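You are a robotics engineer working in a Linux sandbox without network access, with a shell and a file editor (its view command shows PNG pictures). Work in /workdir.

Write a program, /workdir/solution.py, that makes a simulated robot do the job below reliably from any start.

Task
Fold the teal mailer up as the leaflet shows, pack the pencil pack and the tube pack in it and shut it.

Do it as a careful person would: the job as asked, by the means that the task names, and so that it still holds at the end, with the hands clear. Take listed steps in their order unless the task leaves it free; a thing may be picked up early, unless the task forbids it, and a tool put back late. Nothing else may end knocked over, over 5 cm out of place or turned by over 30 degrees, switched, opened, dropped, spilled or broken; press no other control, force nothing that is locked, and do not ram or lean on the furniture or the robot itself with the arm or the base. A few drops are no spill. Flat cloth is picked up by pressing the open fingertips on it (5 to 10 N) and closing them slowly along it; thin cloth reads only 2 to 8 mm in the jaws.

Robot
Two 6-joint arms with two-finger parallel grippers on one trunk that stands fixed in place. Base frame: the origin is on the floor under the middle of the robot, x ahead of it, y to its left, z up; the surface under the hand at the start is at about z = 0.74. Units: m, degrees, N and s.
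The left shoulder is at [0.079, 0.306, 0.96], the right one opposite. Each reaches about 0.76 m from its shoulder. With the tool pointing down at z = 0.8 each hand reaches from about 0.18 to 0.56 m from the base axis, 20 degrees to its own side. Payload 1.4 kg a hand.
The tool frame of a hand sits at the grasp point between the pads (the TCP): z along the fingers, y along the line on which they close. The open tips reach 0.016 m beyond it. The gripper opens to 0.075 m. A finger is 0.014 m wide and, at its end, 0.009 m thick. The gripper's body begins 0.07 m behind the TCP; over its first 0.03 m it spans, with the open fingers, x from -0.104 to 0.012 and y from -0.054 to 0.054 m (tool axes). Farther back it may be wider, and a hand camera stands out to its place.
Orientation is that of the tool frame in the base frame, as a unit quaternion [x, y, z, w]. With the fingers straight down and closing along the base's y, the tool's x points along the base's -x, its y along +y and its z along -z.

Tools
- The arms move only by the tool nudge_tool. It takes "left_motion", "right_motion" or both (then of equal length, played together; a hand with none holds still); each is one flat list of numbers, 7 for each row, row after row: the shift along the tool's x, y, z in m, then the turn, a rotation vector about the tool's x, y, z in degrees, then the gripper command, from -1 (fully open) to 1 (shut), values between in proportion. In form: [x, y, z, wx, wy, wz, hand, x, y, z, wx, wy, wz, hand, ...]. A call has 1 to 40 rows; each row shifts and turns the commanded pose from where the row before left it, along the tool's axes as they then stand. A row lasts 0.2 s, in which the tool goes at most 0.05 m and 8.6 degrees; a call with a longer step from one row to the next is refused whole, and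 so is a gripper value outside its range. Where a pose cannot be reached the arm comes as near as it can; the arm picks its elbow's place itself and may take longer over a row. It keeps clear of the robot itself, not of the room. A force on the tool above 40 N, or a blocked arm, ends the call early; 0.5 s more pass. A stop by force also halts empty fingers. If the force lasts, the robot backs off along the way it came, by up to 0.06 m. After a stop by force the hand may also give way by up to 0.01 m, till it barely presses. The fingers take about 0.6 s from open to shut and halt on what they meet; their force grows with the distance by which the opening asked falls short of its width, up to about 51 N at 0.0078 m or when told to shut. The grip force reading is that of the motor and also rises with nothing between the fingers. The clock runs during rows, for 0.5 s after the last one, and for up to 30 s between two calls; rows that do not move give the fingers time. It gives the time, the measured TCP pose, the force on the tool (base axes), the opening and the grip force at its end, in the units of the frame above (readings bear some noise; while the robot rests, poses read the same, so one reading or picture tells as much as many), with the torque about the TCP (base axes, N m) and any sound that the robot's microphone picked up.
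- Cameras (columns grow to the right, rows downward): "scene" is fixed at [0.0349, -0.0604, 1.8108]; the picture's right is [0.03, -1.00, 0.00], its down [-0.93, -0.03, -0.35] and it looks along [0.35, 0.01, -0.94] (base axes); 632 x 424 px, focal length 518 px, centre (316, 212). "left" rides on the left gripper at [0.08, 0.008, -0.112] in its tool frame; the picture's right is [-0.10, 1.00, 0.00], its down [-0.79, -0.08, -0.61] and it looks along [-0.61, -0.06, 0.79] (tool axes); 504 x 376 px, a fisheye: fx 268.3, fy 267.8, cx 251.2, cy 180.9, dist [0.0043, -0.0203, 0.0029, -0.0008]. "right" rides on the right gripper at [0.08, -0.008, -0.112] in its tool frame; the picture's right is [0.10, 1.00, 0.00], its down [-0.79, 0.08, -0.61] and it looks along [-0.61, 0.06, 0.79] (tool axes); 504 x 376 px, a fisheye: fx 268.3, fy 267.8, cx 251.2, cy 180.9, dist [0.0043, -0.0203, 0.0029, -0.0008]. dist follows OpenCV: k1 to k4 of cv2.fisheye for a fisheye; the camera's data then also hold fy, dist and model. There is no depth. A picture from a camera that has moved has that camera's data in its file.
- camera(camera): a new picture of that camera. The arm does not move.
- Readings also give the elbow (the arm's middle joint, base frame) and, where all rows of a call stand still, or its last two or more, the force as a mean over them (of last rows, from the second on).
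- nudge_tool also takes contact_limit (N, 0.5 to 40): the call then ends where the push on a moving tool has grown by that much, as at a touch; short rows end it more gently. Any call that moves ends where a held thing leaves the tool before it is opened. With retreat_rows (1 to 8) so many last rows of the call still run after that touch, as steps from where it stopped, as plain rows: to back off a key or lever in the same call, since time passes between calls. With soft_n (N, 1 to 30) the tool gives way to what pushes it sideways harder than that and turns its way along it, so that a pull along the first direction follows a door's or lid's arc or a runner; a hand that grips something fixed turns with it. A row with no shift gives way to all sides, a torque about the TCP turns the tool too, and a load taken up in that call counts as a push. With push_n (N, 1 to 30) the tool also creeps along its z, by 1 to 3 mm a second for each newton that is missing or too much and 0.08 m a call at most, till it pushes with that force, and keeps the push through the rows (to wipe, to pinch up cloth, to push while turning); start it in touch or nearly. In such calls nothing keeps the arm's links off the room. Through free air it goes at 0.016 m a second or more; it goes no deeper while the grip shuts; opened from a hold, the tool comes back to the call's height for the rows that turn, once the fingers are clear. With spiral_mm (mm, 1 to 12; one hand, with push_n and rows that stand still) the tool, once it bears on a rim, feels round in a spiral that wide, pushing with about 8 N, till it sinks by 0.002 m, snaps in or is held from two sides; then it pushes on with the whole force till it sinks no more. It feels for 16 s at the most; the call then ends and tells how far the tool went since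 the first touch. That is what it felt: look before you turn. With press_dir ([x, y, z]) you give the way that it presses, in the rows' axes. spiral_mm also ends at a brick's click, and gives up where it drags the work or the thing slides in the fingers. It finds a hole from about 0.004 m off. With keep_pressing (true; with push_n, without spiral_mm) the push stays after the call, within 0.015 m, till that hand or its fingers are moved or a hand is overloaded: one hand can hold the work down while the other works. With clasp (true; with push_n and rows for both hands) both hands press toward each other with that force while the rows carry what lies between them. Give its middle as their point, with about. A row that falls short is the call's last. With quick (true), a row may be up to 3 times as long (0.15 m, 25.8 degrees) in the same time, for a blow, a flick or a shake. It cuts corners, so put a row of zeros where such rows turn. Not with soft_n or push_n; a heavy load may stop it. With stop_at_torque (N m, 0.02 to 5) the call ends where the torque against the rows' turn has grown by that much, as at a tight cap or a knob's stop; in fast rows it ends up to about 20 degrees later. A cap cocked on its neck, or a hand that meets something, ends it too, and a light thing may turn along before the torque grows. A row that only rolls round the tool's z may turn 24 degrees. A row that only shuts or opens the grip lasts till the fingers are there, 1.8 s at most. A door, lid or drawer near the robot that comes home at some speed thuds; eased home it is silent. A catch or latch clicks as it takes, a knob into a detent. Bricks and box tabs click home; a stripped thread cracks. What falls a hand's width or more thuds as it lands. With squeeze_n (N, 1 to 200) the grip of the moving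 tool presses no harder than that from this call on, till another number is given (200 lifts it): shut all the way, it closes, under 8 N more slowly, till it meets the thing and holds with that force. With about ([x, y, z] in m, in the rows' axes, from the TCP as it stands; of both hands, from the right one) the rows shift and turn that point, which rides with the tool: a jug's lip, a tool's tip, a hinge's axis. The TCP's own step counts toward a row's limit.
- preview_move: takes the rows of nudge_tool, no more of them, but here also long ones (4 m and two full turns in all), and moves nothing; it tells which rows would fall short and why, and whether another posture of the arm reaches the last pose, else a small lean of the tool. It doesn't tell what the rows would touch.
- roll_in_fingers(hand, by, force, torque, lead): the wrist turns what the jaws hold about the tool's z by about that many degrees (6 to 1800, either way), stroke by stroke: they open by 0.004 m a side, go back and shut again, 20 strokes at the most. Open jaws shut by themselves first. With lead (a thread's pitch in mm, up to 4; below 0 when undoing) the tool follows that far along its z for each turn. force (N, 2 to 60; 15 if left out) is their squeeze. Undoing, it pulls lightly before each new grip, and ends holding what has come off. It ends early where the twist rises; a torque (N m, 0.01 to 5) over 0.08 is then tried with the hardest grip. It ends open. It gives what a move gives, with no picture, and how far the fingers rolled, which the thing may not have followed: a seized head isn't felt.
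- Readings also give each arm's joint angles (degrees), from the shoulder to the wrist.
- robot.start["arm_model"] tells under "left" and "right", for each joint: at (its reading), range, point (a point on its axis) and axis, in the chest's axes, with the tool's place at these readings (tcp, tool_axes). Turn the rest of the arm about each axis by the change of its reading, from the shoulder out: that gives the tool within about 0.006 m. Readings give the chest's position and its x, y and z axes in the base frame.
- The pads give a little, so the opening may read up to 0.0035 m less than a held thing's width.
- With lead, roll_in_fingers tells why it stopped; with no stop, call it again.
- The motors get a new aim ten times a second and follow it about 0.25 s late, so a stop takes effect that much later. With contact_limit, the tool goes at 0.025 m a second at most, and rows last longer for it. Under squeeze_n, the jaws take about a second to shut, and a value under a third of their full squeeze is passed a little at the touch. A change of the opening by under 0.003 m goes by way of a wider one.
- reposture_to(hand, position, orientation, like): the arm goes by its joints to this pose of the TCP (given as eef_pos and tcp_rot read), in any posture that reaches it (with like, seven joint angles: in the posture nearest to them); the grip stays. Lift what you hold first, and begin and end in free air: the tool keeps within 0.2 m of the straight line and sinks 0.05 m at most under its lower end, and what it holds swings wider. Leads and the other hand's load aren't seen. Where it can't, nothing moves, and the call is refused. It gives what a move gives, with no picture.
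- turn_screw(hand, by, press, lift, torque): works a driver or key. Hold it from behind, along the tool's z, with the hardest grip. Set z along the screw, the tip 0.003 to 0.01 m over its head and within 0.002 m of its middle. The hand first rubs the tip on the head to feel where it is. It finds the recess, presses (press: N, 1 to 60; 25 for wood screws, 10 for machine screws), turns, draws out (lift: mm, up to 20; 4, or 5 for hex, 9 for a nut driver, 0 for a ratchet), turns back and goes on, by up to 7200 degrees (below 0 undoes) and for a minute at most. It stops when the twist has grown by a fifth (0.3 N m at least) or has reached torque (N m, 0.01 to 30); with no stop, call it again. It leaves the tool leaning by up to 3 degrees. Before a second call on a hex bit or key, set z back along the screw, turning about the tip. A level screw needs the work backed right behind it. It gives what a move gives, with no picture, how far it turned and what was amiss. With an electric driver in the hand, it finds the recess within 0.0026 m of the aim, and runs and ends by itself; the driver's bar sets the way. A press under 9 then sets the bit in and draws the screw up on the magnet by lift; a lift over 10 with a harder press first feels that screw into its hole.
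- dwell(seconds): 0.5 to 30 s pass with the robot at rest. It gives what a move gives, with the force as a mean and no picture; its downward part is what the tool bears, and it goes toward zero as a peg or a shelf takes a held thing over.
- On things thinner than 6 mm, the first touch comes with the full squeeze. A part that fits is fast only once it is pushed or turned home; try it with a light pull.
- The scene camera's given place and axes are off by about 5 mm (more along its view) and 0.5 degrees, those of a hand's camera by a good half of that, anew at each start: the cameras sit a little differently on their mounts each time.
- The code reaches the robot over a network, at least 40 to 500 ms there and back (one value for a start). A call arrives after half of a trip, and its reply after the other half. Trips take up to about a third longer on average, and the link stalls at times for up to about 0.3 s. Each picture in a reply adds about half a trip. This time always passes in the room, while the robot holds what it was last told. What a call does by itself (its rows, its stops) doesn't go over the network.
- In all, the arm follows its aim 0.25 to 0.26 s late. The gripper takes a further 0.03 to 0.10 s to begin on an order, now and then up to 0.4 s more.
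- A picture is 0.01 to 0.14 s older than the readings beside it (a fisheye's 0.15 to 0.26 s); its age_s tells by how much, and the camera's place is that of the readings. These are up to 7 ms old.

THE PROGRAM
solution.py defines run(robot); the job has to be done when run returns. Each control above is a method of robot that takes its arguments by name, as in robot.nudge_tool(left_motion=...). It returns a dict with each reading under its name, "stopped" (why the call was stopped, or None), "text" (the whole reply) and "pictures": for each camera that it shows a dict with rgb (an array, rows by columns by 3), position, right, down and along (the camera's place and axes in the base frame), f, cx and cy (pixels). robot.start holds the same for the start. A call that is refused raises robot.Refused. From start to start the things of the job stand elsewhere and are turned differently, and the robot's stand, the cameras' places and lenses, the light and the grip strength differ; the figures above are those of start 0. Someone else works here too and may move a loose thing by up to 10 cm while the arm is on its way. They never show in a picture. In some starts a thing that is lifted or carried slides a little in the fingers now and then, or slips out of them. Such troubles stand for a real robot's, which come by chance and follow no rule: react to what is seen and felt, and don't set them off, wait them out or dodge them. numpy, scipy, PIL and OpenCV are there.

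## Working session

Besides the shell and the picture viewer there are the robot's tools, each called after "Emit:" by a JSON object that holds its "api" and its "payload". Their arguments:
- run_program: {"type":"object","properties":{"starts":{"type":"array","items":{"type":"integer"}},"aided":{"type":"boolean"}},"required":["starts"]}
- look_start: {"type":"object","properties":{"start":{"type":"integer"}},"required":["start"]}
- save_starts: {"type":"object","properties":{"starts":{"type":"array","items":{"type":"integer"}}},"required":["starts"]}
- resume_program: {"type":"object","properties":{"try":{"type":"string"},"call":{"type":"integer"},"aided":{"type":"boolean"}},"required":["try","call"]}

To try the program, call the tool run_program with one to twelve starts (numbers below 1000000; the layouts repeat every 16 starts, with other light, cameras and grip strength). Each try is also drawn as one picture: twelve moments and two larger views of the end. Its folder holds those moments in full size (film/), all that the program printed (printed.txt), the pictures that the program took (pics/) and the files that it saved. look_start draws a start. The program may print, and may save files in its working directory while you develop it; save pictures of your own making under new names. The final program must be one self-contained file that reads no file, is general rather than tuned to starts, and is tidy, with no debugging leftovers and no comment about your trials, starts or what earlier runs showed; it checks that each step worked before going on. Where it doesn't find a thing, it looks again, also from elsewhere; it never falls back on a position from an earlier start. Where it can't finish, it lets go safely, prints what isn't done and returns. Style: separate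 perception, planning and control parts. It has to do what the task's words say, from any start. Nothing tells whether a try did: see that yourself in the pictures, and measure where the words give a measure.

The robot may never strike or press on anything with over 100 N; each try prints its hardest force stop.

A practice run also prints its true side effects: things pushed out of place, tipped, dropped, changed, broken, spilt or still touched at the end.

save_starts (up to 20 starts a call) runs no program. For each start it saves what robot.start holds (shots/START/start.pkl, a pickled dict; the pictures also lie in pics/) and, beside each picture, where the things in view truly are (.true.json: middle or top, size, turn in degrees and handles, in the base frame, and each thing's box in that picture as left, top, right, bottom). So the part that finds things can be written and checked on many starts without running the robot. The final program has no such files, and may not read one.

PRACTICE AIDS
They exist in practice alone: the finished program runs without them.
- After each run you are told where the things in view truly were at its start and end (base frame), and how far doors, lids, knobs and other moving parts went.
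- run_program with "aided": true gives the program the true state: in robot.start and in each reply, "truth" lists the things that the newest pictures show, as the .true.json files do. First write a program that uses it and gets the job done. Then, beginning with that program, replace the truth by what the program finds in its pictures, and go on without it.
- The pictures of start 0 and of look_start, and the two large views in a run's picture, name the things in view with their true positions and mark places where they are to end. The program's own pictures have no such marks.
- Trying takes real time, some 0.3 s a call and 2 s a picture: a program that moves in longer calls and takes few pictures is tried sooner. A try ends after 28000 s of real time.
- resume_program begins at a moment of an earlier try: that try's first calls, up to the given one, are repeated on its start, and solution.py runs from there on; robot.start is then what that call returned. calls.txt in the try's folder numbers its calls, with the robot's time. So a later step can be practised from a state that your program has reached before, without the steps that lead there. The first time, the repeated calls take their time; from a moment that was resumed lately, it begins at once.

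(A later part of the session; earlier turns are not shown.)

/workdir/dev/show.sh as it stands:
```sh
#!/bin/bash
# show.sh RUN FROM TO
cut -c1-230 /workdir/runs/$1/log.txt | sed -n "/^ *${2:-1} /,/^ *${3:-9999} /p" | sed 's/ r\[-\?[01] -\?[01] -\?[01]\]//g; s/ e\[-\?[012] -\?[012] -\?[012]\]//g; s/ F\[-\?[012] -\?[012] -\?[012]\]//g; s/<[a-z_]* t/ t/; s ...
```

```bash
cd /workdir; bash dev/show.sh 076_start14 140 172 | cut -c1-175 | sed 's/_call:2<//'; bash dev/show.sh 076_start11 193 204 | cut -c1-175| sed 's/_call:2<//'
```

```text
140 _call:2 t323/670 [419 6 -89]  |L[-160 103 60] F[-1 3 1] w0.2 |R[54 -58 7] F[-1 -1 9] w2.4 
   141 LOOK left approach:5<turn_ear good n134 s0.87 a0.96 dM[8 -3 -1] be- -44/-40 ['inner+'] 3.4s
142 _call:2 t328/691 [419 6 -89]  |L[-103 101 22] F[-1 5 -1] w0.2 |R[55 -60 7] F[-0 -1 8] w2.4 
143 _call:2 t330/697 [419 6 -89] back=86 be-=23 |L[-115 49 22] F[-0 3 0] w0.2 |R[55 -60 7] F[1 -1 11] w2.4 
144 _call:2 t333/708 [421 3 -90] back=79 be-=162 front=92 fe+=-1 |L[-57 42 23] e[1 8 9] r[2 -1 0] F[-3 -3 3] w0.2 |R[56 -59 7] F[1 -0 8] w2.4 
145 _call:2 t335/715 [421 3 -90] be-=82 |L[-126 12 76] w0.2 |R[56 -59 7] F[0 -0 11] w2.4 
146 _call:2 t339/724 [421 3 -90]  |L[-160 104 60] F[1 3 -0] w0.2 |R[56 -59 7] F[1 -1 9] w2.4 
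   147 LOOK left approach:5<turn_ear good n138 s0.92 a0.95 dM[7 -4 -1]   1.9s
148 _call:2 t347/740 [421 3 -90]  |L[-84 33 90] w34.2 |R[56 -59 7] F[-0 0 12] w2.4 
   149 LOOK left approach:5<stand_back_wall good n85 s0.71 a0.97 dM[7 -4 -1]  ['wing+'] 3.1s
150 _call:2 t353/763 [421 3 -90] be-=90 |L[-83 32 45] F[-0 0 3] w1.7 |R[55 -59 7] F[-0 1 11] w2.4 
151 _call:2 t354/769 [421 3 -90] back=93 |L[-84 23 39] F[0 3 3] w1.7 |R[55 -59 7] F[1 -1 7] w2.4 
152 _call:2 t356/774 [421 3 -90] back=90 be-=82 |L[-85 27 40] w29.2 |R[55 -59 7] F[-1 1 11] w2.4 
153 _call:2 t357/777 [421 3 -90]  |L[-84 28 87] w29.2 |R[55 -59 7] F[1 -0 10] w2.4 
154 _call:2 t360/787 [421 3 -90]  |L[-241 -11 60] w0.1 |R[55 -59 7] F[-0 -1 10] w2.4 
   155 LOOK left approach:5<roll_wall good n166 s0.89 a0.97 dM[8 -4 -1]   1.7s
156 _call:2 t363/796 [421 3 -90]  |L[-227 -11 13] w0.1 |R[55 -59 7] F[-1 -1 10] w2.4 
157 _call:2 t364/798 [420 1 -90]tilt8 out+=3 top+=4 |R[57 -57 19] e[1 3 5] F[0 2 4] w2.4 
158 _call:2 t366/800 [420 1 -90]tilt8 out-=4 top-=2 |L[-190 -11 22] F[-3 1 -1] w0.1 
159 _call:2 t368/804 [420 5 -89] in-=8 out+=1 out-=18 top+=1 top-=8 |R[53 -60 7] F[-0 0 9] w2.4 
160 _call:2 t370/812 [422 4 -90] back=86 be-=90 fe-=90 in-=12 out-=90 top-=35 |L[-92 -10 66] F[-3 0 3] w35.9 |R[53 -60 7] F[1 -1 9] w2.4 
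161 _call:2 t372/816 [422 4 -90] in-=32 top-=70 |L[-80 -9 51] e[-5 1 3] F[-1 -1 5] w46.1 |R[53 -60 7] F[1 -2 12] w2.4 
162 _call:2 t375/825 [422 4 -90] in-=88 |L[-81 -9 27] w32.9 |R[53 -60 7] F[2 -2 10] w2.4 
163 _call:2 t377/834 [422 4 -90] in-=112 |L[-89 -7 25] e[-2 3 5] F[-2 -3 4] w13.7 |R[53 -60 7] F[2 0 8] w2.4 
164 _call:2 t378/841 [422 4 -90] in-=115 top-=65 |L[-86 -9 19] w9.3 |R[53 -60 7] F[1 -2 11] w2.4 
165 _call:2 t380/846 [422 4 -90]  |L[-86 -9 19] w8.6 |R[53 -60 7] F[1 -1 10] w2.4 
166 _call:2 t381/851 [422 4 -90]  |L[-85 -11 17] e[-1 -1 9] F[-2 1 21] w8.6 |R[53 -60 7] F[-0 0 8] w2.4 
167 _call:2 t383/857 [422 4 -90]  |L[-86 -8 19] e[-1 2 7] w8.5 |R[53 -60 7] F[1 -1 11] w2.4 
168 _call:2 t384/862 [422 4 -90]  |L[-86 -10 18] e[-1 0 6] F[-1 -1 9] w8.5 |R[53 -60 7] F[1 -0 11] w2.4 
169 _call:2 t387/870 [422 4 -90]  |L[-86 -9 18] e[-2 1 6] F[-1 -1 10] w8.5 |R[87 -59 81] w29.5 
STEP 4 fold the second side wall call 169 t387 wall 870 [422 4 -90] back=86 be+=-40* be-=90 front=91 fe-=90 in+=22 in-=115 lid=-41* out-=90 top-=65 tuck=10* pen[414 361 748 -1
170 _call:2 t392/882 [422 4 -90]  |L[-86 -9 18] e[-2 1 6] F[-1 -1 8] w8.5 |R[126 -84 69] w0.0 
   171 LOOK right approach:5<turn_ear good n124 s0.83 a0.97 dM[8 -7 -2] in- 103/115 top- 76/64  1.4s
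172 _call:2 t395/888 [422 4 -90]  |L[-85 -8 18] e[-2 1 6] F[-1 -1 9] w8.5 |R[116 -79 18] w0.0 
193 _call:2 t471/1114 [416 -1 -91]tilt8 out+=3 top+=4 |R[58 -52 19] e[1 4 5] F[-1 2 4] w2.6 
194 _call:2 t472/1118 [416 -1 -91]tilt8 out-=3 |L[-191 -11 22] w0.1 
195 _call:2 t474/1124 [416 1 -91] in-=8 out+=1 out-=14 top+=1 top-=9 |R[55 -54 7] F[0 -0 11] w2.6 
196 _call:2 t478/1133 [416 1 -91] back=85 be-=90 fe-=90 in-=12 out-=90 top-=23 |L[-93 -9 69] e[2 1 4] F[-3 -2 3] w35.6 |R[56 -54 7] F[0 -1 10] w2.6 
197 _call:2 t479/1139 [416 1 -91] in-=30 top-=70 |L[-80 -9 51] e[-5 1 3] F[-3 -0 4] w45.3 |R[56 -54 7] F[0 -0 10] w2.6 
198 _call:2 t482/1151 [416 1 -91] in-=89 top-=74 |L[-82 -11 28] e[-2 -1 3] w33.0 |R[56 -54 7] F[1 -1 10] w2.6 
199 _call:2 t484/1158 [416 1 -91] in-=112 top-=68 |L[-84 -8 25] e[3 2 5] F[-2 -3 2] w12.9 |R[56 -54 7] F[1 -1 8] w2.6 
200 _call:2 t486/1164 [416 1 -91]  |L[-82 -8 20] w9.1 |R[56 -54 7] F[0 -0 10] w2.6 
201 _call:2 t488/1169 [416 1 -91]  |L[-82 -8 20] w9.1 |R[56 -54 7] F[1 -1 11] w2.6 
202 _call:2 t489/1174 [416 1 -91]  |L[-83 -10 7] F[2 1 12] w9.3 |R[56 -54 7] F[1 -1 10] w2.6 
203 _call:2 t491/1179 [416 1 -91]  |L[-83 -9 8] e[2 1 -4] F[0 -0 -5] w8.8 |R[56 -54 7] F[2 -2 10] w2.6 
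204 _call:2 t493/1183 [416 1 -91]  |L[-83 -10 6] e[2 -0 -6] w8.8 |R[55 -54 7] F[0 -1 9] w2.6 
```

```bash
cd /workdir; ls; wc -l src/*.py; ls runs 2>/dev/null | tail -20
```

```text
dev
old
pics
runs
shots
solution.py
src
start0
tmp
   264 src/a_geometry.py
   172 src/b1_finding.py
   154 src/b2_planning.py
   261 src/b3_strokes.py
   210 src/b4_plans.py
   431 src/b_perception.py
   190 src/c_control.py
   379 src/d_skills.py
   232 src/e_job.py
  2293 total
075_start0
075_start1
075_start10
075_start12
075_start13
075_start15
075_start2
075_start4
075_start5
075_start6
075_start8
075_start9
076_start1
076_start11
076_start14
076_start2
076_start3
076_start4
076_start5
076_start7
```

```bash
cd /workdir; cat src/d_skills.py
```

```text
from c_control import *


class Flaps:
    """Pinching up, clamping and bending the flaps of the blank, and carrying it by them."""

    def __init__(self, rig):
        self.rig = rig

    def pinch(self, handle):
        """Lift a flat flap, and again if its edge slips off the finger."""
        for _ in range(3):
            M = self.rig.approach(handle.hand, lambda M: [handle.pinching(M, handle.root, w) for w in (60, 22)], squeeze_n=200)
            if self.rig.belief.angle(handle.name) > 15 or self.tip_up(handle, M):
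                return

    def tip_up(self, handle, M):
        """One finger holds the flap's root down while the other tips its edge up; tells whether the edge stayed on it."""
        rig, hand, arm, press = self.rig, handle.hand, self.rig.arms[handle.hand], handle.PRESS
        rig.move(hand, handle.pinching(M, handle.root, 10), shift=0.004)
        x = handle.root - 0.7 * (handle.where(M, arm.pose, handle.HEEL)[0] - handle.root)
        rig.move(hand, handle.pinching(M, x, 3, press=1), shift=0.002)
        x = handle.where(M, arm.pose, handle.HEEL)[0]
        rig.move(hand, handle.pinching(M, x, 1, press=press))
        flex = handle.where(M, arm.pose, handle.HEEL) - (x, 1)

        def on_heel(*keys):
            heel = -(arm.width / 2 + FINGER) / MM
            x, w = handle.where(M, arm.pose, heel) - flex
            return [handle.pinching(M, x, w + up, lift, share * press, heel, opening) for lift, share, opening, up in keys]

        rig.expect(20, {handle.name: 12})
        rig.move(hand, handle.pinching(M, x, 1, 0, press, handle.HEEL + 2.5, handle.length - 2), hold=4, squeeze_n=11)
        rig.move(hand, on_heel((0.2, 1, handle.length - 4, 0)), degrees=0.9)
        rig.move(hand, on_heel(*((t, 1.06 - 0.3 * t, handle.length - 6, 0) for t in np.arange(2, 7) / 6)), degrees=3.2, squeeze_n=15)
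        held = arm.width > (handle.length - 4) * MM
        ways = on_heel((1, 0.4, 75, 0), (1, 0, 75, 2), (0.85, 0, 75, 24), (0.1, 0, 75, 69))
        rig.move(hand, ways[0], hold=2, squeeze_n=200)
        rig.move(hand, ways[1:], shift=0.02)
        rig.belief.disturb(3 * MM, 2)
        return held

    def clamp(self, handle, standing, depth=DEPTH):
        """Close the jaws on a lifted flap; gives the angle at which they hold it."""
        rig, hand = self.rig, handle.hand

        def entry(M):
            return handle.entry(M, max(rig.belief.angle(handle.name), 20), depth, standing)

        ways = entry(rig.approach(hand, lambda M: entry(M)["near"], squeeze_n=200))
        need(rig.belief.angle(handle.name) > (28 if standing else 13), f"the {handle.name} flap lies too low to be clamped")
        rig.expect(20, {handle.name: 45})
        rig.move(hand, ways["astride"], shift=0.012 if standing else 0.008)
        rig.move(hand, ways["close"], 0.006, 4, 1)
        self.check_clamp(handle)
        return 88 if standing else 62

    def check_clamp(self, handle):
        need(0.7 * MM < self.rig.arms[handle.hand].width < 5.5 * MM, f"the {handle.name} flap is not in the jaws")

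    def bend(self, handle, M, start, end, depth=DEPTH):
        angles = np.linspace(start, end, int(abs(end - start) / 8) + 2)[1:]
        self.rig.move(handle.hand, [handle.held(M, a, depth, press=1 + 3 * (a > 125)) for a in angles], degrees=7)

    def carry(self, handle, path, angle, depth=DEPTH):
        self.rig.belief.expect_place(path[len(path) // 2], 0.06, 25)
        self.rig.move(handle.hand, [handle.held(M, angle, depth, up=2) for M in path], 0.03, 7)
        self.check_clamp(handle)
        self.rig.belief.expect_place(path[-1], 7 * MM, 3.5)

    def release(self, handle, M, angle, rest, depth=DEPTH):
        """Ease the flap back toward its rest as far as the arm can follow, and let it go."""
        rig, hand = self.rig, handle.hand
        eased = next((a for a in np.arange(max(rest + 8, 45), angle, 5)
                      if least_comfort(hand, [handle.held(M, a, d) for d in (depth, -30)]) > 8), angle)
        self.bend(handle, M, angle, eased, depth)
        rig.move(hand, handle.held(M, eased, depth, 30), hold=2)
        rig.move(hand, next((way for way in (handle.held(M, eased, d, 30) for d in (-30, -15)) if comfort(hand, way) > 3),
                            handle.held(M, eased, -5, 30)), shift=0.02)
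        rig.expect(8, {handle.name: rest})
        rig.belief.disturb((eased - rest) * 0.3 * MM, 2)

    def hop(self, hop):
        rig, handle = self.rig, hop.handle
        if hop.pinch:
            self.pinch(hop.pinch)
            if hop.pinch.hand != handle.hand:
                rig.retire(hop.pinch.hand)
        before = rig.belief.angle(handle.name) * (not hop.pinch)
        angle = self.clamp(handle, hop.standing)
        M, shape = rig.M, apply(inverse(rig.M), rig.belief.points())
        if hop.angle != angle:
            self.bend(handle, M, angle, hop.angle)
        path = slide(M, hop.path[-1], shape, rig.room)
        self.carry(handle, path, hop.angle)
        self.release(handle, path[-1], hop.angle, max(before, rest_angle(hop.angle)))

    def crease_front(self, stations):
        """Bend the front wall far over, so that it stays up, and bring the blank to the next station."""
        rig, side = self.rig, stations.side
        handle, depth = Handle("front", HAND_AT[side], -side, -30 * side), 15
        angle = self.clamp(handle, True, depth)
        M = rig.M
        rig.expect(20, {"front": 70})
        self.bend(handle, M, angle, 154, depth)
        self.bend(handle, M, 154, 88, depth)
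        path = slide(M, stations.back, apply(inverse(M), rig.belief.points()), rig.room)
        self.carry(handle, path, 88, depth)
        self.release(handle, path[-1], 88, 78, depth)
        rig.expect(3, {"front ear+": -2, "front ear-": -2})

    def crease_back(self, side):
        """With the floor held down, pull the back wall up by the tuck and push it far over by the lid."""
        rig, hand, holder = self.rig, HAND_AT[side], HAND_AT[-side]
        if rig.belief.angle("tuck") < 18:
            margin, handle = Porter(rig.belief, rig.room).pinch("tuck", rig.M)
            need(margin > 2, "the tuck flap is out of reach")
            self.pinch(handle)
        M = rig.approach(holder, lambda M: [floor_hold(M, side, up) for up in (90, 40)])
        rig.move(holder, floor_hold(M, side, 2, 1), shift=0.008)
        rig.move(holder, floor_hold(M, side, 0, 20))
        rig.expect(8, {"front": min(rig.belief.angle("front"), 70)})
        self.clamp(Handle("tuck", hand, side, 0, -10), False)
        handle = Handle("back", hand, side, 0, -10)
        ways = back_wall_ways(rig.M, handle)
        rig.expect(25, {"back": 45, "lid": -15, "tuck": 20})
        rig.move(hand, ways["pull"] + ways["lower"])
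        self.check_clamp(handle)
        rig.move(hand, ways["open"], hold=2)
        rig.move(hand, ways["slide"], shift=0.015)
        rig.move(hand, ways["clamp"], hold=3)
        self.check_clamp(handle)
        rig.expect(20, {"back ear+": -25, "back ear-": -25})
        rig.move(hand, ways["fold"], shift=0.015)
        rig.move(holder, [floor_hold(M, side, up, 0, out) for up, out in ((0, 0), (47, 22), (72, 42), (110, 115))], shift=0.02)
        for way in ways["crease"]:
            rig.move(hand, way, hold=1)
        rig.move(hand, ways["stand"], shift=0.015)
        rig.move(hand, ways["free"], hold=2)
        rig.move(hand, ways["leave"], shift=0.02)
        rig.expect(6, {"back": 86, "lid": -42, "tuck": 11})
        rig.expect(12, {"back ear+": -40, "back ear-": -40})
        rig.belief.disturb(4 * MM, 2)


class Sides:
    """Turning the ears in and rolling the side walls over them."""

    def __init__(self, rig):
        self.rig = rig

    def hold_front(self, side, u, w, lean, press):
        rig, hand = self.rig, HAND_AT[side]
        M = rig.approach(hand, lambda M: [front_hold(M, side, u, 85, lean, 35, rig.belief.angle("front"))], squeeze_n=200)
        rig.move(hand, [front_hold(M, side, u, 45, lean, 35, rig.belief.angle("front")), front_hold(M, side, u, w, lean, 35)], shift=0.015)
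        rig.move(hand, front_hold(M, side, u, w, lean), hold=3)
        need(0.7 * MM < rig.arms[hand].width < 5.5 * MM, "the front wall is not in the jaws")
        rig.move(hand, front_hold(M, side, u, w, lean, press=press))
        rig.expect(3, {"front": 89})
        rig.belief.disturb(3 * MM, 2)

    def hold_wall(self, side):
        rig, hand = self.rig, HAND_AT[side]
        M = rig.approach(hand, lambda M: [wall_hold(M, side, 30, 65)], squeeze_n=200)
        rig.move(hand, wall_hold(M, side, 30), shift=0.015)
        self.stay_on_wall(side)

    def stay_on_wall(self, side):
        rig, hand = self.rig, HAND_AT[side]
        rig.move(hand, wall_hold(rig.M, side, 7.5, -6), hold=3, squeeze_n=200)
        rig.move(hand, wall_hold(rig.M, side, 7.5, -6, 10))

    def turn_ear(self, side, wall):
        rig, hand, name = self.rig, HAND_AT[side], wall + " ear" + TAG[side]
        for attempt in range(4):
            M = rig.approach(hand, lambda M: ear_ways(M, side, wall)["above"])
            if rig.belief.angle(name) > (80 if attempt < 2 else 70):
                return
            ways = ear_ways(M, side, wall)
            rig.expect(35, {name: 65})
            for part, shift in (("behind", 0.015), ("hook", 0.012), ("sweep", 0.010), ("leave", 0.015)):
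                rig.move(hand, ways[part], shift)
            rig.expect(5, {n: rig.belief.angle(n) for n in ("back", "lid")})
        raise Setback(f"the {name} does not stay turned in")

    def stand_back_wall(self, side):
        """Take the back ear and set its wall square."""
        rig, hand = self.rig, HAND_AT[side]
        M = rig.approach(hand, lambda M: [ear_grip(M, side, rig.belief.angle("back"), 34, 45)])
        wall = rig.belief.angle("back")
        rig.move(hand, [ear_grip(M, side, wall, 34), ear_grip(M, side, wall, 0)], shift=0.012, hold=2)
        rig.move(hand, ear_grip(M, side, 93, 0, press=3), degrees=3)
        rig.move(hand, [ear_grip(M, side, 90, 0), ear_grip(M, side, 90, 30)], hold=2)
        rig.move(hand, ear_grip(M, side, 90, 30, 45), shift=0.02)
        rig.expect(3, {"back": 87})

    def roll_wall(self, side):
        """The holder tips the box so that a fingertip gets under the side flap, which is then rolled over the ears."""
        rig, hand, holder = self.rig, HAND_AT[side], HAND_AT[-side]
        creases = [name + TAG[side] for name in ("outer", "top", "inner")]
        M = rig.approach(hand, lambda M: [side_tip(M, side, 240, 60)])
        hold, curl = inverse(M) @ rig.arms[holder].way.T, rig.belief.angle(creases[2])
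        rig.move(hand, side_tip(M, side, 228, 14), shift=0.015)
        rig.move(holder, [Way(M @ hold), Way(tilted(M, side, 9) @ hold)], degrees=3)
        rig.move(hand, [side_tip(M, side, 196, 15), side_tip(M, side, 190, 22)], shift=0.012)
        rig.move(holder, [Way(M @ hold), Way(M @ hold, force=-10 * UP)], degrees=3)
        rig.expect(30, dict.fromkeys(creases, 45))
        ways = [side_way(M, side, key, curl) for key in SIDE_KEYS]
        rig.move(hand, ways[:4], 0.012, 4)
        rig.move(hand, ways[4:6], 0.008, 4)
        rig.move(hand, ways[6:-2], 0.012, 4)
        rig.move(hand, Way(ways[-2].T, 0), 0.012, 4, 5, squeeze_n=22)
        rig.move(hand, Way(ways[-1].T, 0, -3 * UP), degrees=3, hold=3, squeeze_n=8)
        need(6 * MM < rig.arms[hand].width < 13 * MM, "the side wall is not doubled up in the jaws")
        rig.move(hand, wall_hold(M, side, 8.2), hold=3, squeeze_n=200)
        rig.move(hand, wall_hold(M, side, 8.2, -10, 14), shift=0.003, hold=1)
        rig.expect(1.5, {creases[0]: 90})
        rig.expect(4, {creases[1]: 76, creases[2]: 103})
        rig.expect(2, {wall + " ear" + TAG[side]: 90 for wall in ("front", "back")})
        rig.belief.disturb(3 * MM, 2)

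    def press_ridge(self, side):
        """Press on a side wall till its tab clicks into the floor; tells whether it did."""
        rig, hand, clicks = self.rig, HAND_AT[side], self.rig.clicks
        M = rig.approach(hand, lambda M: [ridge_way(M, side, 105)])
        rig.move(hand, ridge_way(M, side, 66), shift=0.015)
        for press in (6, 13, 19):
            rig.move(hand, ridge_way(M, side, 62, press))
            if rig.clicks > clicks:
                break
        rig.move(hand, [ridge_way(M, side, 64), ridge_way(M, side, 105)], shift=0.015)
        return rig.clicks > clicks


class Packs:
    """Picking the packs up and setting them down."""

    def __init__(self, rig):
        self.rig = rig

    def spot(self, pack, hand, expected, radius=0.16):
        """A pack's pose from a hand's camera, if it lies near the expected one."""
        rig = self.rig
        P, quality = find_pack(rig.sighting(rig.view(hand)), pack, rig.room, expected[2, 3], expected[:3, 3], radius)
        return P @ pose(R=turn(UP, 180 * (apart(P, expected)[1] > 90))) if quality > pack.clear else None

    def take(self, pack, P, plan, opening):
        """Lift a pack lying at P as planned; the plan is made again if a close look finds it elsewhere."""
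        rig = self.rig
        for _ in range(3):
            transfer = plan(P)
            need(transfer, f"the {pack.name} cannot be gripped where it lies")
            hand, arm = transfer.hand, rig.arms[transfer.hand]
            rig.retire(OTHER[hand])
            rig.go(hand, Way(shifted(P @ transfer.pick, UP * 0.075), OPEN), squeeze_n=200)
            expected, P = P, self.spot(pack, hand, P)
            rig.room.packs.pop(pack, None)
            if P is None:
                rig.room.empty.setdefault(pack, []).append(expected[:3, 3])
                raise Setback(f"the {pack.name} is no longer there")
            if apart(P, expected)[0] < 0.025 and apart(P, expected)[1] < 10:
                break
        else:
            raise Setback(f"the {pack.name} does not keep still")
        pick = P @ transfer.pick
        rig.move(hand, [Way(shifted(pick, UP * 0.04), opening), Way(shifted(pick, -UP * 0.006), force=-3 * UP)], shift=0.012)
        pick = shifted(pick, UP * np.clip(arm.pose[2, 3] - pick[2, 3] + 0.006, -0.008, 0.004))
        rig.move(hand, [Way(pick), Way(pick), Way(pick, 0)], hold=6, squeeze_n=30)
        self.check_grip(pack, hand)
        rig.move(hand, Way(shifted(pick, UP * 0.075)), shift=0.02)
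        return transfer

    def put(self, pack, transfer, place):
        """Set the held pack down with the hand at this pose; gives the pack's pose."""
        rig, hand, arm = self.rig, transfer.hand, self.rig.arms[transfer.hand]
        self.check_grip(pack, hand)
        rig.move(hand, [Way(shifted(place, UP * up)) for up in (0.06, 0.012)] + [Way(place, force=-3 * UP)], shift=0.012)
        self.check_grip(pack, hand)
        here, slack = arm.pose, pack.size[1] + 0.009
        rig.move(hand, [Way(here)] + [Way(here, slack) for _ in range(4)] + [Way(shifted(here, UP * 0.065)), Way(shifted(here, UP * 0.085), OPEN)],
                 shift=0.02, squeeze_n=200)
        Q = here @ inverse(transfer.grip)
        return pose([*Q[:2, 3], (place @ inverse(transfer.grip))[2, 3]], turn(UP, yaw_of(Q)))

    def set_aside(self, pack, P, plan):
        transfer = self.take(pack, P, plan, 0.07)
        self.rig.move(transfer.hand, self.rig.route(transfer.hand, Way(shifted(transfer.place, UP * 0.075))), shift=0.03)
        self.rig.room.packs[pack] = self.put(pack, transfer, transfer.place)

    def stow(self, pack, P, plan, opening):
        """Move a pack into the mailer, which is looked at again from just above, and see where it has come to lie."""
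        rig, room = self.rig, self.rig.room
        transfer = self.take(pack, P, plan, opening)
        place = inverse(rig.M) @ transfer.place

        def above(M):
            room.packs[pack] = M @ shifted(place, UP * 0.085) @ inverse(transfer.grip)
            return [Way(M @ shifted(place, UP * 0.085))]

        try:
            M = rig.approach(transfer.hand, above, but=pack, shift=0.03)
        finally:
            del room.packs[pack]
        expected = self.put(pack, transfer, M @ place)
        seen = self.spot(pack, transfer.hand, expected, 0.09)
        room.packed[pack] = inverse(M) @ (expected if seen is None else seen)

    def check_grip(self, pack, hand):
        need(abs(self.rig.arms[hand].width - pack.size[1] + 2 * MM) < 6 * MM, f"the {pack.name} is not in the jaws")


class Lid:
    """Standing the lid up, turning its wings and tuck flap in, and lowering it."""

    def __init__(self, rig):
        self.rig = rig

    def stand(self):
        rig = self.rig

        def ways(M):
            return raise_lid_ways(M, rig.belief.angle("back") + rig.belief.angle("lid"))

        way = ways(rig.approach("right", lambda M: [backed(ways(M)["astride"][0], 0.11)], squeeze_n=200))
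        rig.expect(20, {"lid": -25})
        rig.move("right", way["astride"], shift=0.015)
        rig.move("right", way["raise"], 0.010, 5)
        rig.move("right", way["clamp"], hold=3)
        need(0.7 * MM < rig.arms["right"].width < 5.5 * MM, "the lid is not in the jaws")
        rig.move("right", way["hold"])
        rig.expect(3, {"back": 90, "lid": -1})
        rig.expect(6, {"tuck": 6})

    def turn_wing(self, wing):
        rig, hand = self.rig, wing.hand
        ways = wing.ways(rig.approach(hand, lambda M: wing.ways(M)["above"]))
        rig.expect(35, {wing.name: 60})
        rig.move(hand, ways["behind"], shift=0.02)
        rig.move(hand, ways["turn"], shift=0.008)
        rig.move(hand, ways["roll"], shift=0.008)
        rig.move(hand, ways["clamp"], shift=0.008, hold=3)
        need(2.6 * MM < rig.arms[hand].width < 8 * MM, f"the {hand} wing is not folded against the lid")
        rig.move(hand, ways["hold"])
        rig.expect(2, {wing.name: 172})
        rig.belief.disturb(3 * MM, 2)

    def leave_wing(self, wing):
        self.rig.move(wing.hand, wing.ways(self.rig.M)["leave"], shift=0.012)
        self.rig.expect(10, {wing.name: 96})

    def lower(self):
        """The left hand turns the lid while the right one keeps the tuck flap bent, till it is inside the front wall."""
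        rig = self.rig
        M = rig.approach("right", lambda M: [backed(tuck_way(M, 0, -15, 4), 0, 0.035)])
        rig.expect(35, {"tuck": 50})
        rig.move("right", tuck_way(M, 0, -15, 4), shift=0.02)
        rig.move("right", [tuck_way(M, 0, *key) for key in TUCK_KEYS], shift=0.008)
        rig.expect(35, {"lid": 30})
        for keys in STEER_KEYS:
            rig.move_together(dict(zip(HANDS, map(list, zip(*(steer_ways(M, *key) for key in keys))))), shift=0.02)

        def clamp(opening=0, p=LEFT_WING.clamp, force=(0, 0, 0)):
            return LEFT_WING.on_lid(M, p, 71, opening, force)

        rig.move_together({"left": clamp(force=(0, 0, 2)), "right": [tuck_way(M, 71, 100, -22, 28, 0), tuck_way(M, 71, 100, -22, 22, 0, 12),
                                                                   at(M, (0, -64, 120), aim(35, -15, 0))]}, shift=0.012)
        rig.move("right", [lid_top(M, -30, 112), lid_top(M, -32, 93, 2)], shift=0.008)
        rig.move("left", [clamp(8), clamp(8), clamp(12, (75, 68, 0)), clamp(12, (125, 95, -4))], shift=0.01)
        rig.expect(10, {LEFT_WING.name: 100})
        self.press_down(M)

    def press_down(self, M):
        rig = self.rig
        rig.move("right", [lid_top(M, -34, 80, 3), lid_top(M, -36, 65, 5)], shift=0.006)
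        rig.move("right", lid_top(M, -36, 62, 7), shift=0.003)
        rig.move("right", [lid_top(M, -36, w) for w in (66, 80, 130)], shift=0.008)
        rig.expect(20, {"lid": 80})
        rig.expect(8, {"tuck": 88})
        rig.belief.disturb(8 * MM, 5)
```

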